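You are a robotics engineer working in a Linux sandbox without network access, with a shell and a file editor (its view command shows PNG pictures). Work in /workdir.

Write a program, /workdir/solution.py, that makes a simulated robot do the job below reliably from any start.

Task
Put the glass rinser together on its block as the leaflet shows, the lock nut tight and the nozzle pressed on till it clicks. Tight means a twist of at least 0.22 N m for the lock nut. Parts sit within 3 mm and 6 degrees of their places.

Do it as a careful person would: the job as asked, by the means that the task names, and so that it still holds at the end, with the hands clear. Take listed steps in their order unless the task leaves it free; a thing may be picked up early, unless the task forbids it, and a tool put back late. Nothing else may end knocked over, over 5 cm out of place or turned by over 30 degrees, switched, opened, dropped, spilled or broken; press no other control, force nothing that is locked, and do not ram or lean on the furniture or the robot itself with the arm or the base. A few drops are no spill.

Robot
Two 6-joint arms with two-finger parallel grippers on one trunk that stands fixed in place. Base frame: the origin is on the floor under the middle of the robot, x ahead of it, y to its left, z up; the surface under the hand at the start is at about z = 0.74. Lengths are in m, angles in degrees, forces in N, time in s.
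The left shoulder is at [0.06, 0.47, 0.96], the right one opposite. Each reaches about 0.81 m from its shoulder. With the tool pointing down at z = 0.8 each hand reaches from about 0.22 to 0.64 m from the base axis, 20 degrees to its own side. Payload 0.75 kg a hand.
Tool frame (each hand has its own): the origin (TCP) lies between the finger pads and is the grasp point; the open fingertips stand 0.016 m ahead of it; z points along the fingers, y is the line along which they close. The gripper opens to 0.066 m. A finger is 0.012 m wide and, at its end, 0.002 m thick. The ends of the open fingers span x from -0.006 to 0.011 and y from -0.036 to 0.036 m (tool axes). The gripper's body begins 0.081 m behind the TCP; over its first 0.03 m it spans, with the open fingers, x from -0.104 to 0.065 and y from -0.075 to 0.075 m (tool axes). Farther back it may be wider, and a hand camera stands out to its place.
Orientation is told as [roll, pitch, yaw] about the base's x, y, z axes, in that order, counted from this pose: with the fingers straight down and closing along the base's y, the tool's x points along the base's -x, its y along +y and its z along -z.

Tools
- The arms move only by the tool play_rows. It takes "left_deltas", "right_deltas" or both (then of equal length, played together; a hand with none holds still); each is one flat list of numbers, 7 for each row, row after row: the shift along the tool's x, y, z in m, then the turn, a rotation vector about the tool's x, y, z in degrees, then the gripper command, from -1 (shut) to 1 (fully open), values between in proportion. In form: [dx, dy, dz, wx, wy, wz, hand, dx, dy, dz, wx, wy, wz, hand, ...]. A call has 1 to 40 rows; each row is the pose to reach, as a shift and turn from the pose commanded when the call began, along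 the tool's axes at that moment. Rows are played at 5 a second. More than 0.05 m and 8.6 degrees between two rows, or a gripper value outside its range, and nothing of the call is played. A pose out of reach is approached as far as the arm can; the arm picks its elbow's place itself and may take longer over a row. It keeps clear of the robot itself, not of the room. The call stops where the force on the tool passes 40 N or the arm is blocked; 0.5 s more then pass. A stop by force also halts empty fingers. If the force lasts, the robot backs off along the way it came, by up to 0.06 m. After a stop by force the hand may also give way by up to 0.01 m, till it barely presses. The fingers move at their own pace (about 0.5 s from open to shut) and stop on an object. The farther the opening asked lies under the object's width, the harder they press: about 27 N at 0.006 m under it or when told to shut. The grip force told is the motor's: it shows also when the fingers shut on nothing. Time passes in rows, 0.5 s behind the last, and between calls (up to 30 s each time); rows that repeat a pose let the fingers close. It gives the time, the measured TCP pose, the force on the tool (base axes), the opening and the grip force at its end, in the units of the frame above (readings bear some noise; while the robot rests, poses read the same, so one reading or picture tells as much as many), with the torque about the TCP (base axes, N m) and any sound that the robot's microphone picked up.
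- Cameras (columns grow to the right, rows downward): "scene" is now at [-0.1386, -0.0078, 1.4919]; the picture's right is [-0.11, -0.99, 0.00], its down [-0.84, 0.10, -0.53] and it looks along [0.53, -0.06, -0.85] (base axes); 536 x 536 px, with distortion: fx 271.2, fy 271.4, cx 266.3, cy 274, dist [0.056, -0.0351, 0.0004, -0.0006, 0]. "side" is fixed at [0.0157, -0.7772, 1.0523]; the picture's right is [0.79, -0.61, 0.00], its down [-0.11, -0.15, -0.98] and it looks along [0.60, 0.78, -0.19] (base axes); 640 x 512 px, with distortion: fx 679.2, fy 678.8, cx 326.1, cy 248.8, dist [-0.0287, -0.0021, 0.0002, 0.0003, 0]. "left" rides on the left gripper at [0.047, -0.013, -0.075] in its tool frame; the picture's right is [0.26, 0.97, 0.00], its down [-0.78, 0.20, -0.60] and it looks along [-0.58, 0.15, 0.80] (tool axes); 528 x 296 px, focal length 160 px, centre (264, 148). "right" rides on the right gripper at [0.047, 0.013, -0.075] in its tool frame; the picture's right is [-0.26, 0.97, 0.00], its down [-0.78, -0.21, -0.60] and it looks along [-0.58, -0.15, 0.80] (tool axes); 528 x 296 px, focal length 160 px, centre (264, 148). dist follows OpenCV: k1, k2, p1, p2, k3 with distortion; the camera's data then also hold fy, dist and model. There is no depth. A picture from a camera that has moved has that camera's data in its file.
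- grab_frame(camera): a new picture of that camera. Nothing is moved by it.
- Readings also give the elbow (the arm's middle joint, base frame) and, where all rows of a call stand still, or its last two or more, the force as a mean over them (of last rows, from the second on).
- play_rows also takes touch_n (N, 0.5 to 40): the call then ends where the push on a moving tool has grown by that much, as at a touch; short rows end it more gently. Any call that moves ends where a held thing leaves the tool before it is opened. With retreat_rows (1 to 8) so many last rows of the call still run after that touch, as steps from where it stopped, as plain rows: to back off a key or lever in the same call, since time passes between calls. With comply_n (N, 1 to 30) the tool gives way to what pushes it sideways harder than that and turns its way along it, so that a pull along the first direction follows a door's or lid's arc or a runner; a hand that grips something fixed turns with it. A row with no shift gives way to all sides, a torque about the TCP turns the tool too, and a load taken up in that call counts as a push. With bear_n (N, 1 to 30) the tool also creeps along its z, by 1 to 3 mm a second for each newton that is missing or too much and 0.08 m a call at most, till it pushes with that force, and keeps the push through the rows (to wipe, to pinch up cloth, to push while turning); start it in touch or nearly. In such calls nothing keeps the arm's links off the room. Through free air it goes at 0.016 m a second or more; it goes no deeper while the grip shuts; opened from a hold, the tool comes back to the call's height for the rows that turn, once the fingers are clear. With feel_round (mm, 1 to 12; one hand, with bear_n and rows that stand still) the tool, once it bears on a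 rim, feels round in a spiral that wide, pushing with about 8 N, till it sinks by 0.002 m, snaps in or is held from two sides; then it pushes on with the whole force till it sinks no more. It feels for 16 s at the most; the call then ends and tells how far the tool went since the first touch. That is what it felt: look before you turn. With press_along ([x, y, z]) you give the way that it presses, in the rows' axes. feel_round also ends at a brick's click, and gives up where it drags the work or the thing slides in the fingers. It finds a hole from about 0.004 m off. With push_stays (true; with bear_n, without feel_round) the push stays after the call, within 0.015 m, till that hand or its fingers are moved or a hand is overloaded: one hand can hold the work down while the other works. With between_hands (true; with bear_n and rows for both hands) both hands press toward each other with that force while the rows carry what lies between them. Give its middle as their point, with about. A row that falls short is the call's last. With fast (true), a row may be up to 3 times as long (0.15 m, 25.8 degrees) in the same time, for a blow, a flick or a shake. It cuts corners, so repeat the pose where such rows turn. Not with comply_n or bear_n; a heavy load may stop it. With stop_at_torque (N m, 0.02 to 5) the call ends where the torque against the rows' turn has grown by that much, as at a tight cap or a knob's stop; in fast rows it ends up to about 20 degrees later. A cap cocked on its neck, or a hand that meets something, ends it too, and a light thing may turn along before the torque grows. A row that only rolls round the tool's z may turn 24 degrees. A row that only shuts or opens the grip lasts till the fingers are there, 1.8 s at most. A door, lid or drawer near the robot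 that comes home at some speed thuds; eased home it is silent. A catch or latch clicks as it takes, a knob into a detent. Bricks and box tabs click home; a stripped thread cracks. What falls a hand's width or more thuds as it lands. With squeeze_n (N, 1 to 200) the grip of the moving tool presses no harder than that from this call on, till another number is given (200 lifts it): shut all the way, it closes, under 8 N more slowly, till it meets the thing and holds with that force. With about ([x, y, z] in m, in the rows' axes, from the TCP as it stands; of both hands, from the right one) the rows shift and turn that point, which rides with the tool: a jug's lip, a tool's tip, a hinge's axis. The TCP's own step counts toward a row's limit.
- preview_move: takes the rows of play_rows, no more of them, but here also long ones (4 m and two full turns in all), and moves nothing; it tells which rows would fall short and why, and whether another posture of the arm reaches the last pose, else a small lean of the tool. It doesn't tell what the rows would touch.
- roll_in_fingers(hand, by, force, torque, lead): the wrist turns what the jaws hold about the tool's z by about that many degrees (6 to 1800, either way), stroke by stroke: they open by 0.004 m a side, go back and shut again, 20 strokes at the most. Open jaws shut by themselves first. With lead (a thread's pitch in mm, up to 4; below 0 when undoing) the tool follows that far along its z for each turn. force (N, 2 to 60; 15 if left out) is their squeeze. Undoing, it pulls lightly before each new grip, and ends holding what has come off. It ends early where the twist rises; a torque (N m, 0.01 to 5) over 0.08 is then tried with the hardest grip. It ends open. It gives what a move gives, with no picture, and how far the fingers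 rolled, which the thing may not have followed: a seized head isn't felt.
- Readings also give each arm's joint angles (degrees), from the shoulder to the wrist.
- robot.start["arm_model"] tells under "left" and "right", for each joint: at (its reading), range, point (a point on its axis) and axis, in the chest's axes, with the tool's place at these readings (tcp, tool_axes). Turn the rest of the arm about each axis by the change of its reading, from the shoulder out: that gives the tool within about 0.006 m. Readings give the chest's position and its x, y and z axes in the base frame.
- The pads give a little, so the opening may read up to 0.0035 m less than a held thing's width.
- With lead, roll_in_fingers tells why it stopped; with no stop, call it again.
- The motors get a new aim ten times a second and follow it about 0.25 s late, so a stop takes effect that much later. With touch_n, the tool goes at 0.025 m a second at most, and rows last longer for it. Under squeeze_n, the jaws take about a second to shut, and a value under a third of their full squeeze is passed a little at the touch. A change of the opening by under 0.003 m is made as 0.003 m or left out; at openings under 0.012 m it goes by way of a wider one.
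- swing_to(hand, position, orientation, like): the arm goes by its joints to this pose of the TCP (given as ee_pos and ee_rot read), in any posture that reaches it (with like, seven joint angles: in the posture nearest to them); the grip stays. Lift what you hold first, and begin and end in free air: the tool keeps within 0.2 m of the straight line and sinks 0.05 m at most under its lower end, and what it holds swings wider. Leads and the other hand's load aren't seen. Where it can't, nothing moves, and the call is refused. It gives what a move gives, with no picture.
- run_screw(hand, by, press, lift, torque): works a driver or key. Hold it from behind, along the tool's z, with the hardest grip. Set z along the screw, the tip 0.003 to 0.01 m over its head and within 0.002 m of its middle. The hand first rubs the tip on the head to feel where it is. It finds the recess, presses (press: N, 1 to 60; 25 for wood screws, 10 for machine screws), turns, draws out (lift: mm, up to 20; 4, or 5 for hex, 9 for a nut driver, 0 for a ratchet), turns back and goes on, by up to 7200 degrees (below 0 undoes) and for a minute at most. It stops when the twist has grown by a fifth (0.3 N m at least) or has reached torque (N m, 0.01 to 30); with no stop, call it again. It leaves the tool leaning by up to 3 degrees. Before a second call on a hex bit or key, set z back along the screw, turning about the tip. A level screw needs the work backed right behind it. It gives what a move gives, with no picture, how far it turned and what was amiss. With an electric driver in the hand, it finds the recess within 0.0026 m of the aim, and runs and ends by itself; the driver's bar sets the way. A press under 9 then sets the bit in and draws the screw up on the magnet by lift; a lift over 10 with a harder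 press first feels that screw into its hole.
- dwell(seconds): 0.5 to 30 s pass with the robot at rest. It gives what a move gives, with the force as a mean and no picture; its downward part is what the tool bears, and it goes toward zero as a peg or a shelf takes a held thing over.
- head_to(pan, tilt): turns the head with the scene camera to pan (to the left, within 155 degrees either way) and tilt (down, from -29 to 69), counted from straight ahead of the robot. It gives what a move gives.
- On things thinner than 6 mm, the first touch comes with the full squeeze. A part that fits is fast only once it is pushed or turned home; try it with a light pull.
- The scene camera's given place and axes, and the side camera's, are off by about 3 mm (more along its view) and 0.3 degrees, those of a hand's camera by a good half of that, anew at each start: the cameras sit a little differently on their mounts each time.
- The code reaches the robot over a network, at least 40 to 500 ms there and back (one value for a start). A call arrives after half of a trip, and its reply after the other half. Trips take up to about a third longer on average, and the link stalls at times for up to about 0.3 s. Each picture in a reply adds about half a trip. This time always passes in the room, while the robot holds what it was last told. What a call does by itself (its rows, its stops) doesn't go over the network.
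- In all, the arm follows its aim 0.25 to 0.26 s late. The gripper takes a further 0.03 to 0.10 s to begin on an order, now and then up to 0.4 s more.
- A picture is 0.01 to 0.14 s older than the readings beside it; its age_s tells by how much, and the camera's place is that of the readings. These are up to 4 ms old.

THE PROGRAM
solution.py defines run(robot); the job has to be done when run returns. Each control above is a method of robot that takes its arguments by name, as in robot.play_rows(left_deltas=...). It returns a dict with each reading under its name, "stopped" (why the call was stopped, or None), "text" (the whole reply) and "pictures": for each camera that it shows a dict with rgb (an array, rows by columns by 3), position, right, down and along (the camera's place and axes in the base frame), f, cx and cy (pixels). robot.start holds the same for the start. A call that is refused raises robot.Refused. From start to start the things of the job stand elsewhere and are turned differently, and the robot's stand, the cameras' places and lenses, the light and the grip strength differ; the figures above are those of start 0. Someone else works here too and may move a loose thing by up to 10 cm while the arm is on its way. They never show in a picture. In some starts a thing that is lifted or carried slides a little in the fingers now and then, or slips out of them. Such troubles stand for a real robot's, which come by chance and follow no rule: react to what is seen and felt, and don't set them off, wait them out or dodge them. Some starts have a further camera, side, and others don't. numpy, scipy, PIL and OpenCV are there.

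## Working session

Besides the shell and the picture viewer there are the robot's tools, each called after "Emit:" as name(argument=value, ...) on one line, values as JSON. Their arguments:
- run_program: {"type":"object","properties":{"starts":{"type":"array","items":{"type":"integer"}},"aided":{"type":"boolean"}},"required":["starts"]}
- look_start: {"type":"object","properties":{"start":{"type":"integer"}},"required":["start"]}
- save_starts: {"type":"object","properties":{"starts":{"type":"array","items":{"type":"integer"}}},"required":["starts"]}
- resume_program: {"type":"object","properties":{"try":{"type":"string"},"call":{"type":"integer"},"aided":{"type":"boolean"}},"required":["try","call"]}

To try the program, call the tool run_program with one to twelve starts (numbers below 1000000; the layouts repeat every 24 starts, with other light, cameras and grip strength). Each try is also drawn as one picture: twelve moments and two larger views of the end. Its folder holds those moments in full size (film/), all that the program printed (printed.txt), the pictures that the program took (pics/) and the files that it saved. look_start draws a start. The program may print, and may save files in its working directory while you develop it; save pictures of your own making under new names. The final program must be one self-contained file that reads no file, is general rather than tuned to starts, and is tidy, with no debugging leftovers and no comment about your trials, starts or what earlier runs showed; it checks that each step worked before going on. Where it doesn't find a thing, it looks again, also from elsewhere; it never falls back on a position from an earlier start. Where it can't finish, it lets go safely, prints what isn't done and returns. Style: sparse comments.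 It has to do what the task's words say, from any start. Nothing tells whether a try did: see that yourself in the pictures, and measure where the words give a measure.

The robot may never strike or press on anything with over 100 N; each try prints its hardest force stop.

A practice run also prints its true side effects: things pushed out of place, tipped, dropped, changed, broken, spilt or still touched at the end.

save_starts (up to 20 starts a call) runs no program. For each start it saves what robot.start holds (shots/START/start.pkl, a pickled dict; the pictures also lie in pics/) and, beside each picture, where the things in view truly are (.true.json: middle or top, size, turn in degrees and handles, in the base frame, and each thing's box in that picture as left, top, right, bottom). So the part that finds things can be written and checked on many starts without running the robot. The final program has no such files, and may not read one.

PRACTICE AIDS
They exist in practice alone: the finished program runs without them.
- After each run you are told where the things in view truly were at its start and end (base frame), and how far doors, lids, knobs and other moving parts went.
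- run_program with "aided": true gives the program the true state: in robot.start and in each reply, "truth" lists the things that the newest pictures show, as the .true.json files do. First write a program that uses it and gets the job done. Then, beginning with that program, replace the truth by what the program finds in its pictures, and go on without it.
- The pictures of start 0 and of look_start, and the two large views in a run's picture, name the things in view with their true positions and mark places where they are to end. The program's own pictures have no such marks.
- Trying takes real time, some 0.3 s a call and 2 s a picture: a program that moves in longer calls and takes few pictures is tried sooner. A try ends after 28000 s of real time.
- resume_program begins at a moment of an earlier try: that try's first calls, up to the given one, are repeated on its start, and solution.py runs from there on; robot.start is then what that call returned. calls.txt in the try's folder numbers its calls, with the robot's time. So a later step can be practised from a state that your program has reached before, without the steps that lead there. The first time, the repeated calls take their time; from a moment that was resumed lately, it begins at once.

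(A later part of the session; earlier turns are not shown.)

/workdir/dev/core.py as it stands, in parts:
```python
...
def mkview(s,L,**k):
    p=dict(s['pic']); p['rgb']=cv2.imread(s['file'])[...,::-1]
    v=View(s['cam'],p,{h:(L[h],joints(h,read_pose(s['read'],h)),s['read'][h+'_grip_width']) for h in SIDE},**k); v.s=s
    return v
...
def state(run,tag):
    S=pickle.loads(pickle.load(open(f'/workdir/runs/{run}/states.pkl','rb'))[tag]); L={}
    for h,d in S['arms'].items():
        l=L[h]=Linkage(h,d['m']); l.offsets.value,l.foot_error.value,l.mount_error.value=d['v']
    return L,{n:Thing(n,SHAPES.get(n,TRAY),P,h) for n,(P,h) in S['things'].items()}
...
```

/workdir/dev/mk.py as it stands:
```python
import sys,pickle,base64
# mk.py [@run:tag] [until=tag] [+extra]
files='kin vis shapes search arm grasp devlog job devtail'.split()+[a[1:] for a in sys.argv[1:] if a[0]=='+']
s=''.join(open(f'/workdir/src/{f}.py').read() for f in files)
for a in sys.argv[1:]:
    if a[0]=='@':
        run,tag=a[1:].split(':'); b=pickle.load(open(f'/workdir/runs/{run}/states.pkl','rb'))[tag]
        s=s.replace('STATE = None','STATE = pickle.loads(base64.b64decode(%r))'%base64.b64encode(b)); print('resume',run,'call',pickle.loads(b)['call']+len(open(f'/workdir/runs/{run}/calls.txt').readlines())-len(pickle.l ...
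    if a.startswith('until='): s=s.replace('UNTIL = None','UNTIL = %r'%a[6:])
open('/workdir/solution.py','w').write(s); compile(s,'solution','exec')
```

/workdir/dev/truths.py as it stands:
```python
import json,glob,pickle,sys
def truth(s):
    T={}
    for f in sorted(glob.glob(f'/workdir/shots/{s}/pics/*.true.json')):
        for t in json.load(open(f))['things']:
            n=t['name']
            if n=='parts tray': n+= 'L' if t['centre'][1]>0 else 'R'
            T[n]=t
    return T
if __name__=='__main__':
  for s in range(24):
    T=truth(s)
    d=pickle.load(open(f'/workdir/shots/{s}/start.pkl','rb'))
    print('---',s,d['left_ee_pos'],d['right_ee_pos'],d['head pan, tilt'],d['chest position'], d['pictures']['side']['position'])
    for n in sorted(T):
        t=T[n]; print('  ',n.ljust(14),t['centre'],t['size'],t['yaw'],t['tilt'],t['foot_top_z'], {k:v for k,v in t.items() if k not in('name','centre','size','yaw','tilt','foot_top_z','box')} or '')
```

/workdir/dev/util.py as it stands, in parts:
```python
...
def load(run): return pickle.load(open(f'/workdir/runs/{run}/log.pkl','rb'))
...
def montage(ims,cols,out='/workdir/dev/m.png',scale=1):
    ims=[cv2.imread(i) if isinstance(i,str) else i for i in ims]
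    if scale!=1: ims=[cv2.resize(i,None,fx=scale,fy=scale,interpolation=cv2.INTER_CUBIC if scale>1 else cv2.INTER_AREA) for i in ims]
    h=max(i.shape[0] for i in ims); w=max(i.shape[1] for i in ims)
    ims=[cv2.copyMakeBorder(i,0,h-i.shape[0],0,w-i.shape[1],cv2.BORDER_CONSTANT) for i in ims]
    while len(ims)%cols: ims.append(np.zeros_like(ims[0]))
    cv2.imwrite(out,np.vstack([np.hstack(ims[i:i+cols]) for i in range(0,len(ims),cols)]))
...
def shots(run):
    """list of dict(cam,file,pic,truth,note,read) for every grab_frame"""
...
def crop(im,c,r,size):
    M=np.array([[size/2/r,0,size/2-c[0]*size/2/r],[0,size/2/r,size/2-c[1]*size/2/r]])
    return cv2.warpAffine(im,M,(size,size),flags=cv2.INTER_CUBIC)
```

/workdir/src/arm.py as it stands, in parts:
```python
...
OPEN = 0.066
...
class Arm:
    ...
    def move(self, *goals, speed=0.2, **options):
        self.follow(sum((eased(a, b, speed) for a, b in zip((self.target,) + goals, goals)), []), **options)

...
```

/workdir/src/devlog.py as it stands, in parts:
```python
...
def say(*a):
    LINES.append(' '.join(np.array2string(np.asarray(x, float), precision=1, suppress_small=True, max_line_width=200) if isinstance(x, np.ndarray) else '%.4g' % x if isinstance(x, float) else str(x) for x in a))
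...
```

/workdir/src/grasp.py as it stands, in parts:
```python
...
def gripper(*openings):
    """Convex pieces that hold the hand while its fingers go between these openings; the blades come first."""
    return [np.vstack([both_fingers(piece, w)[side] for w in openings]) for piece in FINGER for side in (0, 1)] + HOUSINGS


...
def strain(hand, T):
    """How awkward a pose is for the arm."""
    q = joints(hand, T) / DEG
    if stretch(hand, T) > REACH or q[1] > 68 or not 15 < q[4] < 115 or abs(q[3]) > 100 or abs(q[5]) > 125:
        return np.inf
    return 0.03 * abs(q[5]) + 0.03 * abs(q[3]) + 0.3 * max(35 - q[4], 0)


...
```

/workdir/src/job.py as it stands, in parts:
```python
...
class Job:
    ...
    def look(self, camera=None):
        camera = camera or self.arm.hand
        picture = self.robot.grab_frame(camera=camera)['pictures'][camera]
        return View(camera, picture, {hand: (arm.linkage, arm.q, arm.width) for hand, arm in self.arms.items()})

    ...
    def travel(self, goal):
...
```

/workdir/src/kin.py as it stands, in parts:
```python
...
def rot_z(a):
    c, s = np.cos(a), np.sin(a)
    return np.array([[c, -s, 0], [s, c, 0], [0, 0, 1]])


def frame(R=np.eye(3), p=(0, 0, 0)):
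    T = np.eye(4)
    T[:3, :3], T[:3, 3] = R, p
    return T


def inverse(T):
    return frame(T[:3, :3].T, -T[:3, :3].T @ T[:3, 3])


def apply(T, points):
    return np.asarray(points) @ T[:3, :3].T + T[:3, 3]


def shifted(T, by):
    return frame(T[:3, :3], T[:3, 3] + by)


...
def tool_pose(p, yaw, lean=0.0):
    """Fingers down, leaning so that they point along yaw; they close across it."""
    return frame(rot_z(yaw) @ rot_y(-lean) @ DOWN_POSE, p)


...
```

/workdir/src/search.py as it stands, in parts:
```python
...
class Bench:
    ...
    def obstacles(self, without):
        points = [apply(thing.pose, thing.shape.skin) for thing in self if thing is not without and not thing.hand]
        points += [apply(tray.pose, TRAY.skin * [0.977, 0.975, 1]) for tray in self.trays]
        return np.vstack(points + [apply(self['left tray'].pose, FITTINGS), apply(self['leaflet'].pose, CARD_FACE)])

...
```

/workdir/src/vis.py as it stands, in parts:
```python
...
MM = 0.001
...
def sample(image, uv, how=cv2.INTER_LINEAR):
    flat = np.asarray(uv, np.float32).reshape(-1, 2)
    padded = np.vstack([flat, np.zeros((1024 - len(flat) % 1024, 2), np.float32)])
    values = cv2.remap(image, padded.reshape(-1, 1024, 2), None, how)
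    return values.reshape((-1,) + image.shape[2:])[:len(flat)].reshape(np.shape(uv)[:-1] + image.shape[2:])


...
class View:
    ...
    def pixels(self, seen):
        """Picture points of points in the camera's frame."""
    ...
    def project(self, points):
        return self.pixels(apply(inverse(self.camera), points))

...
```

View /workdir/runs/026_start60/film.png

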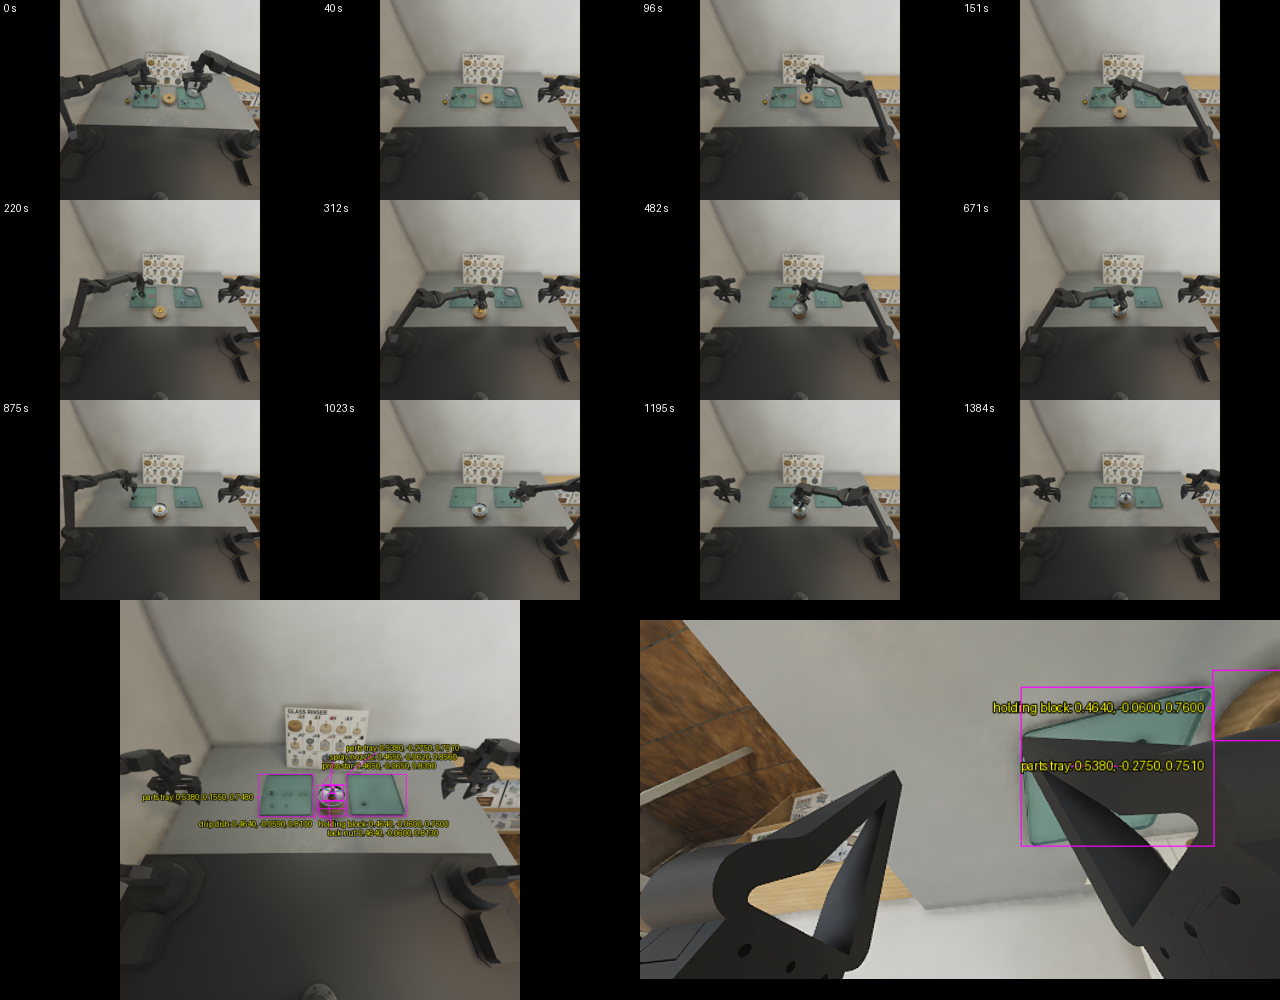

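```bash
cd /workdir; grep -l "let go" runs/*/dev.txt; for f in $(grep -l "later" runs/0[12]*/dev.txt); do echo $f; grep -E "let go|later" $f | sed 's/.*<nozzle/<nozzle/' | cut -c1-220; done; python3 - <<'E'
import json,glob
f=glob.glob('/workdir/shots/*/pics/*scene*.true.json')+glob.glob('/workdir/start0/pics/*scene*true*'); j=json.load(open(f[0]))
print([t for t in j if 'boot' in t['name']] if isinstance(j,list) else j.keys())
E
grep -ho "<boot [^>]*>" runs/0[012]*/dev.txt | awk '{print $4,$5,$6,$7}' | sort | uniq -c | sort -rn | head
```

```text
runs/022_start1/dev.txt
runs/022_start1/dev.txt
<nozzle [345, 15, 856] [843, 869] t5 y-55.0> <plunger [347, 16, 827] [799, 854] t3 y92.0> <star [343, 13, 839] [832, 846] t3 y-144.0> <boot [347, 16, 827] [819, 835] t0 y91.0>
<nozzle [346, 16, 856] [843, 869] t4 y-57.0> <plunger [347, 16, 826] [799, 853] t2 y91.0> <star [343, 14, 839] [833, 845] t2 y-145.0> <boot [347, 16, 827] [819, 835] t0 y91.0>
<nozzle [348, 16, 856] [843, 868] t1 y-60.0> <plunger [348, 16, 826] [799, 853] t0 y87.0> <star [344, 14, 839] [835, 844] t0 y-149.0> <boot [348, 16, 827] [817, 836] t4 y88.0>
<nozzle [348, 17, 856] [843, 868] t1 y-62.0> <plunger [348, 17, 826] [799, 853] t0 y86.0> <star [345, 15, 839] [835, 844] t0 y-152.0> <boot [348, 16, 827] [819, 835] t0 y88.0>
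<nozzle [350, 15, 856] [843, 869] t2 y-53.0> <plunger [349, 16, 826] [799, 854] t3 y95.0> <star [346, 13, 839] [833, 846] t3 y-143.0> <boot [348, 16, 827] [819, 835] t0 y89.0>
<nozzle [351, 16, 856] [843, 869] t3 y-57.0> <plunger [349, 16, 827] [799, 854] t3 y91.0> <star [347, 14, 840] [832, 847] t3 y-147.0> <boot [349, 16, 827] [819, 835] t0 y89.0>
<nozzle [350, 15, 855] [843, 868] t1 y-57.0> <plunger [349, 16, 826] [799, 853] t2 y91.0> <star [347, 13, 839] [834, 845] t1 y-147.0> <boot [349, 16, 827] [819, 835] t0 y88.0>
dict_keys(['time_s', 'things'])
      9 827] [819, 835] t0
      4 748] [740, 756] t0
      1 888] [879, 896] t1
      1 887] [878, 896] t3
      1 886] [877, 895] t2
      1 884] [876, 893] t2
      1 855] [846, 864] t3
      1 855] [846, 864] t2
      1 855] [846, 863] t3
      1 843] [834, 852] t3
```

```bash
cd /workdir; python3 - <<'E'
import json,glob
f=glob.glob('/workdir/shots/*/pics/*scene*.true.json'); j=json.load(open(f[0]))
for t in j['things']:
    if t['name'] in ('rubber boot','lock nut','plunger','press star','valve body','spray nozzle'): print(t)
E
cd dev; python3 - <<'E'
from util import *
for s in shots('026_start60'):
    t=s['truth']
    if s['call']>245 and 'rubber boot' in t: print(s['call'],*[(n[-4:],np.round(np.array(t[n]['centre'])*1e3).astype(int).tolist(),[round(v*1e3) for v in t[n]['foot_top_z']],t[n]['tilt']) for n in ('rubber boot','plunger','press star') if n in t])
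E
ls /workdir/dev/*.png | head -30
```

```text
{'name': 'valve body', 'centre': [0.629, 0.265, 0.769], 'size': [0.04, 0.04, 0.05], 'yaw': 142.0, 'tilt': 0, 'foot_top_z': [0.744, 0.794], 'box': [200, 286, 208, 300]}
{'name': 'plunger', 'centre': [0.61, 0.367, 0.771], 'size': [0.014, 0.014, 0.054], 'yaw': 166.0, 'tilt': 0, 'foot_top_z': [0.744, 0.798], 'box': [172, 290, 178, 302]}
{'name': 'rubber boot', 'centre': [0.449, 0.419, 0.748], 'size': [0.027, 0.025, 0.016], 'yaw': -179.0, 'tilt': 0, 'foot_top_z': [0.74, 0.756], 'box': [143, 329, 153, 339]}
{'name': 'press star', 'centre': [0.476, -0.13, 0.76], 'size': [0.089, 0.094, 0.008], 'yaw': -87.0, 'tilt': 0, 'foot_top_z': [0.756, 0.764], 'box': [294, 316, 320, 338]}
{'name': 'lock nut', 'centre': [0.616, 0.423, 0.746], 'size': [0.038, 0.036, 0.012], 'yaw': 20.0, 'tilt': 0, 'foot_top_z': [0.74, 0.752], 'box': [157, 295, 168, 304]}
{'name': 'spray nozzle', 'centre': [0.472, -0.242, 0.756], 'size': [0.017, 0.017, 0.024], 'yaw': -87.0, 'tilt': 0, 'foot_top_z': [0.744, 0.768], 'box': [337, 326, 343, 333]}
248 ('boot', [341, -4, 827], [819, 836], 2) ('nger', [341, -5, 827], [799, 854], 5) ('star', [341, -8, 840], [833, 847], 3)
251 ('boot', [339, -5, 827], [818, 836], 4) ('nger', [339, -5, 826], [799, 854], 2) ('star', [338, -8, 839], [834, 845], 2)
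253 ('boot', [339, -5, 827], [817, 836], 4) ('nger', [338, -5, 826], [799, 854], 2) ('star', [338, -8, 839], [834, 845], 2)
255 ('boot', [339, -5, 827], [817, 836], 4) ('nger', [338, -4, 826], [799, 853], 2) ('star', [338, -8, 839], [833, 845], 2)
257 ('boot', [339, -5, 827], [817, 836], 5) ('nger', [338, -5, 826], [799, 854], 2) ('star', [338, -8, 839], [833, 845], 2)
259 ('boot', [338, -5, 826], [817, 836], 6) ('nger', [338, -5, 826], [799, 854], 4) ('star', [337, -9, 839], [832, 847], 3)
264 ('boot', [339, -5, 827], [817, 836], 5) ('nger', [339, -5, 827], [799, 854], 2) ('star', [338, -9, 840], [833, 846], 2)
266 ('boot', [339, -5, 827], [817, 836], 5) ('nger', [339, -5, 827], [799, 854], 2) ('star', [338, -9, 840], [833, 846], 2)
293 ('boot', [339, -5, 824], [816, 832], 0) ('nger', [340, -5, 827], [799, 854], 3) ('star', [340, -9, 839], [833, 846], 2)
295 ('boot', [339, -5, 824], [816, 832], 0) ('nger', [340, -5, 827], [799, 854], 3) ('star', [340, -9, 839], [833, 846], 2)
319 ('boot', [339, -5, 824], [816, 832], 0) ('nger', [340, -5, 827], [799, 854], 3) ('star', [340, -9, 839], [833, 846], 2)
321 ('boot', [339, -5, 824], [816, 832], 0) ('nger', [340, -5, 827], [799, 854], 3) ('star', [340, -9, 839], [833, 846], 2)
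350 ('boot', [339, -5, 824], [816, 832], 0) ('nger', [340, -6, 827], [799, 854], 2) ('star', [340, -9, 839], [833, 846], 2)
352 ('boot', [339, -5, 824], [816, 832], 0) ('nger', [340, -6, 827], [799, 854], 2) ('star', [340, -9, 839], [833, 846], 2)
386 ('boot', [339, -5, 824], [816, 832], 0) ('nger', [340, -5, 827], [799, 854], 3) ('star', [341, -9, 839], [833, 846], 3)
388 ('boot', [339, -5, 824], [816, 832], 0) ('nger', [340, -5, 827], [799, 854], 3) ('star', [341, -9, 839], [833, 846], 3)
393 ('boot', [346, -56, 824], [816, 832], 0) ('nger', [347, -57, 827], [799, 854], 3) ('star', [349, -61, 839], [832, 846], 3)
397 ('boot', [464, -60, 824], [816, 832], 0) ('nger', [464, -60, 827], [799, 854], 3) ('star', [465, -65, 839], [832, 846], 3)
/workdir/dev/l.png
/workdir/dev/m.png
/workdir/dev/m1.png
/workdir/dev/m2.png
/workdir/dev/mask_left.png
/workdir/dev/mask_right.png
```

View /workdir/dev/l.png

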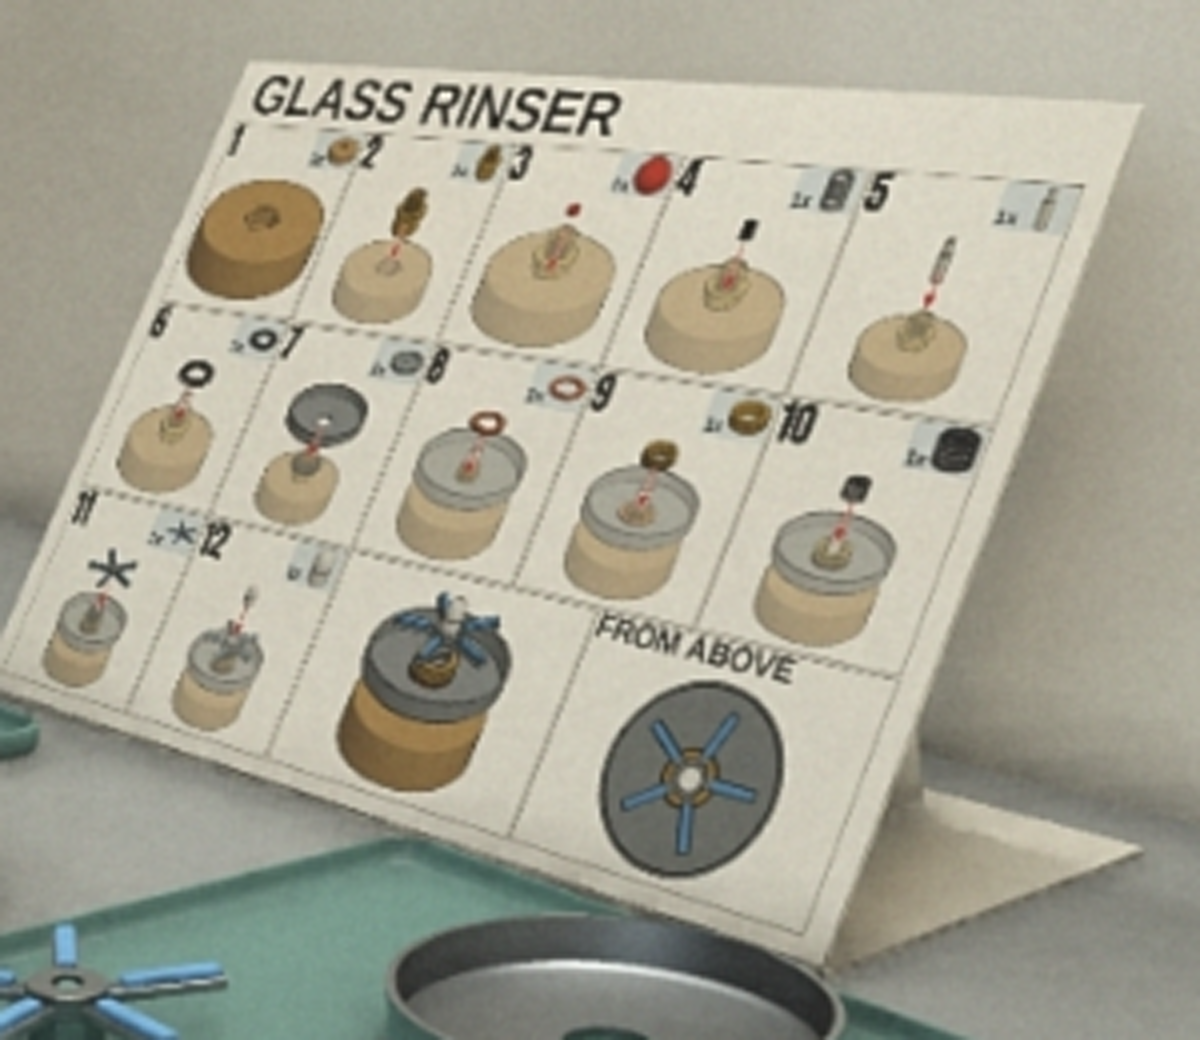

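```bash
cd /workdir; grep -il "leaflet\|card" src/exp*.py; head -c 1500 src/exp2.py; ls runs | tr '\n' ' '
```

```text
def run(robot):
    robot = Logged(robot)
    try: go(robot)
    finally: robot.save()
def go(robot):
    L, R = Arm(robot, 'left'), Arm(robot, 'right')
    L.swing(reach('left', [0.5, 0.15, 0.85])); R.swing(reach('right', [0.5, -0.15, 0.85]))
    q = {a: joints(a.hand, a.cmd) for a in (L, R)}
    def seq(ds, tag):
        robot.note['tag'] = tag; robot.note['d'] = ds[-1]
        k = {}
        for a in (L, R):
            rows = []
            for d in ds:
                T = forward(a.hand, q[a] + np.radians(d) * np.array([1, -1, 1, 1, 1, 1])); D = inverse(a.cmd) @ T
                rows += [*D[:3, 3], *np.degrees(rotvec(D[:3, :3])), 1]
            a.cmd = T; robot.note[a.hand] = T; k[a.hand + '_deltas'] = [float(x) for x in rows]
        robot.play_rows(**k)
    seq([-2, -1, 0], 'pre')
    for i in range(1, 41): seq([i * 0.04], 'up')
    for i in range(1, 41): seq([1.6 - i * 0.07], 'down')
    rng = np.random.default_rng(0)
    for i in range(12):
        d = rng.uniform(-0.5, 0.5); seq([d - 2, d - 2, d - 1.5, d - 1, d - .5, d], 'oneway')
    for i in range(12):
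        d = rng.uniform(-0.5, 0.5); seq([d + a * (-1) ** j for j, a in enumerate([1.5, 1.3, 1.1, .9, .75, .6, .45, .3, .15, 0])], 'dither')
    for i in range(10): robot.dwell(seconds=0.5)
003_start7 004_start0 005_start0 005_start1 005_start2 005_start4 006_start24 006_start25 007_start1 007_start10 007_start14 007_start20 007_start4 007_start5 007_start6 007_start7 008_start1 008_start4 008_start6 009_start4 010_start1 010_start4 011_start1 011_start2 011_start4 012_start1 012_start2 012_start3 013_start1 014_start1 015_start1 016_start1 017_start1 018_start1 019_start1 020_start1 021_start1 022_start1 023_start1 024_start48 024_start49 024_start50 024_start51 024_start52 024_start53 024_start54 024_start55 024_start56 024_start57 024_start58 024_start59 025_start60 025_start61 025_start69 026_start60 
```

```bash
cd /workdir/src; cat > exp15.py <<'E'

def _go(s):
    b=s.bench; P=b['leaflet'].pose; e=np.array([135,0,265])/297.4; rng=np.random.default_rng(0); a=s.arm
    c=apply(P,(e*68+[0,-21,0])*MM); up=P[:3,:3]@e; v=s.look(); obs=b.obstacles(None); res=[]; planes=[ConvexHull(p).equations for p in gripper(OPEN)]; G=np.vstack(gripper(OPEN))
    for k in range(30000):
        T=tool_pose(c+rng.uniform([-.12,-.12,-.02],[0,.12,.06]),rng.uniform(-1.5,1),rng.uniform(0,1.1))@frame(rot_z(rng.uniform(-1.5,1.5)))
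        if strain(a.hand,T)>20 or apply(T,G)[:,2].min()<.77: continue
        uv=v.pixels(apply(inverse(T@a.linkage.mount),c+np.array([up*.025,-up*.025,P[:3,1]*.015,-P[:3,1]*.015])))
        if sample(v.clear,uv,cv2.INTER_NEAREST).min()>0: res.append((-np.linalg.norm(uv[0]-uv[1])*np.linalg.norm(uv[2]-uv[3])**.5,k,T))
    n=0
    for m,k,T in sorted(res):
        seen=apply(inverse(T),obs)
        if min((seen@p[:,:3].T+p[:,3]).max(1).min() for p in planes)>.014:
            s.travel(shifted(T,[-.06,0,.03])); a.move(T,speed=.06); w=s.look(); say('shot',w.project(c)); a.move(shifted(T,[-.06,0,.03])); n+=1
            if n==5: break
    raise SystemExit
Job.fetch_block=_go
E
python3 ../dev/mk.py @025_start60:bring_the_block_within_reach +exp15
```

```text
resume 025_start60 call 34
```

Emit:
resume_program(try="025_start60", call=34, aided=true)

```text
start 60: the program ran to its end; ended at 109 s after 21 calls; force stops 0; side effects: none; picture: runs/027_start60/film.png
truly, at the start (base frame, m): holding block middle [0.496, -0.068, 0.76], turned -85.0 degrees; valve body middle [0.454, 0.323, 0.765], turned -111.0 degrees; valve ball middle [0.492, 0.159, 0.75], turned 134.0 degrees; valve spring middle [0.563, 0.229, 0.753], turned 156.0 degrees; plunger middle [0.527, 0.314, 0.767], turned 16.0 degrees; rubber seal middle [0.538, 0.157, 0.755], turned -90.0 degrees; drip dish middle [0.593, -0.315, 0.754], turned -90.0 degrees; fibre washer middle [0.538, 0.079, 0.754], turned -90.0 degrees; rubber boot middle [0.511, 0.259, 0.752], turned -90.0 degrees; press star middle [0.472, -0.223, 0.76], turned -90.0 degrees; lock nut middle [0.648, 0.216, 0.75], turned 85.0 degrees; spray nozzle middle [0.463, -0.335, 0.756], turned -90.0 degrees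; parts tray middle [0.538, 0.155, 0.748], turned -90.0 degrees; parts tray middle [0.538, -0.275, 0.751], turned -90.0 degrees
truly, at the end (base frame, m): holding block middle [0.496, -0.068, 0.76], turned -85.0 degrees; valve body middle [0.454, 0.323, 0.765], turned -111.0 degrees; valve ball middle [0.492, 0.159, 0.75], turned 134.0 degrees; valve spring middle [0.563, 0.229, 0.753], turned 156.0 degrees; plunger middle [0.527, 0.314, 0.767], turned 16.0 degrees; rubber seal middle [0.538, 0.157, 0.755], turned -90.0 degrees; drip dish middle [0.593, -0.315, 0.754], turned -90.0 degrees; fibre washer middle [0.538, 0.079, 0.754], turned -90.0 degrees; rubber boot middle [0.511, 0.259, 0.752], turned -90.0 degrees; press star middle [0.472, -0.223, 0.76], turned -90.0 degrees; lock nut middle [0.648, 0.216, 0.75], turned 85.0 degrees; spray nozzle middle [0.463, -0.335, 0.756], turned -90.0 degrees; parts tray middle [0.538, 0.155, 0.748], turned -90.0 degrees; glass rinser leaflet middle [0.815, -0.038, 0.873], turned -95.0 degrees; parts tray middle [0.538, -0.275, 0.751], turned -90.0 degrees
```

```bash
cd /workdir/dev; cat ../runs/027_start60/dev.txt | cut -c1-150; python3 - <<'E'
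from core import *
L,T=state('025_start60','bring_the_block_within_reach'); P=T['leaflet'].pose; e=np.array([135,0,265])/297.4; ims=[]
u,w=np.meshgrid(np.linspace(50,-50,600),np.linspace(55,-55,660))
X=apply(P,((68+w[...,None]-10)*e+np.stack([0*u,u-21,0*u],-1))*MM)
for s in shots('027_start60')[1:]:
    v=mkview(s,L); ims.append(np.clip(255*(sample(v.rgb[...,::-1].copy(),v.project(X),cv2.INTER_CUBIC).clip(0)/200)**.7,0,255).astype(np.uint8))
montage([ims[0],ims[3]],2)
E
```

```text
STATE bring_the_block_within_reach 0 t 67.5
shot [197.5  47.5]
shot [211.3  52.2]
shot [198.   52.1]
shot [201.4  50.6]
shot [184.9  75.5]
wall 26 sim 109.0
```

View /workdir/dev/m.png

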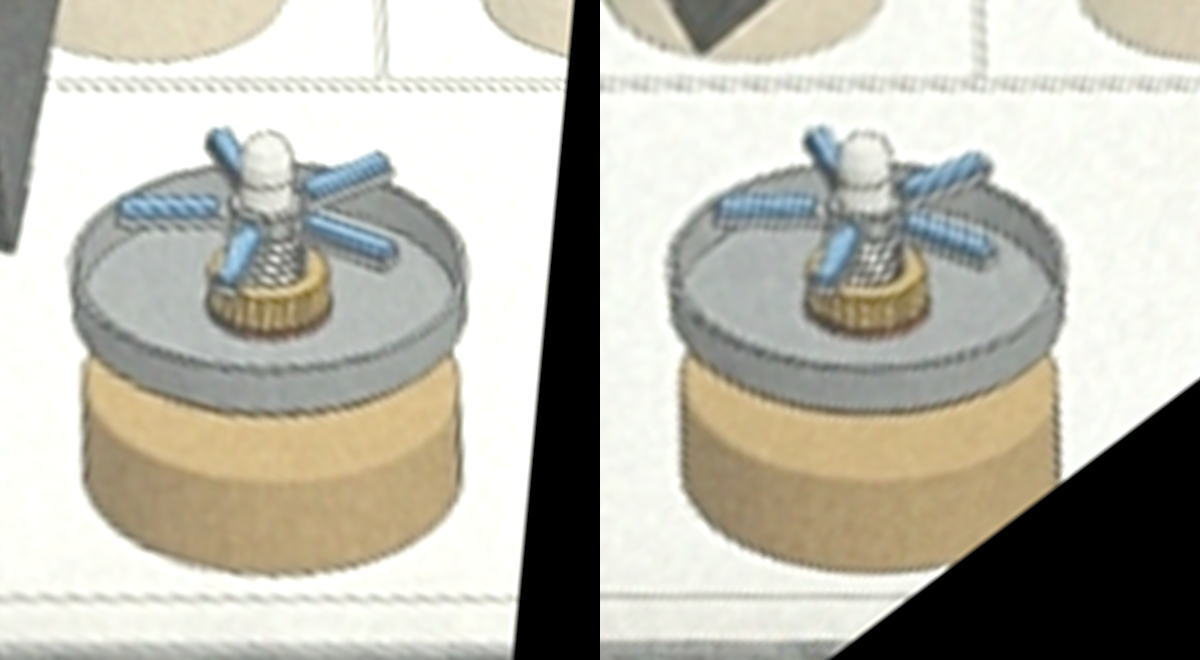

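```bash
cd /workdir/dev; python3 - <<'E'
from core import *
L,T=state('025_start60','bring_the_block_within_reach'); P=T['leaflet'].pose; e=np.array([135,0,265])/297.4; ims=[]
u,w=np.meshgrid(np.linspace(25,-15,560),np.linspace(37,-5,588))
X=apply(P,((68+w[...,None]-10)*e+np.stack([0*u,u-21,0*u],-1))*MM)
for s in shots('027_start60')[1:]:
    v=mkview(s,L); ims.append(sample(v.rgb[...,::-1].copy(),v.project(X),cv2.INTER_CUBIC).clip(0))
g=lambda i:cv2.GaussianBlur(i.mean(2),(0,0),4); out=[]
for i in ims:
    W=np.eye(2,3,dtype=np.float32); _,W=cv2.findTransformECC(g(ims[0]),g(i),W,cv2.MOTION_AFFINE,(3,200,1e-6)); out.append(cv2.warpAffine(i,W,(560,588),flags=cv2.INTER_CUBIC|cv2.WARP_INVERSE_MAP,borderMode=cv2.BORDER_REPLICATE))
m=np.mean(out,0); m=m+1.2*(m-cv2.GaussianBlur(m,(0,0),5))
# the real boot, seen in the hand
S=[s for s in shots('026_start60') if s['call'] in (163,)][0]; v=mkview(S,L); c=v.project(np.array(S['truth']['rubber boot']['centre']))
b=crop(cv2.imread(S['file']),c,36,588); b=(255*(b/255.)**.55).astype(np.uint8)
montage([np.clip(255*(m.clip(0)/210)**.8,0,255).astype(np.uint8),b],2)
E
```

```text
(no output)
```

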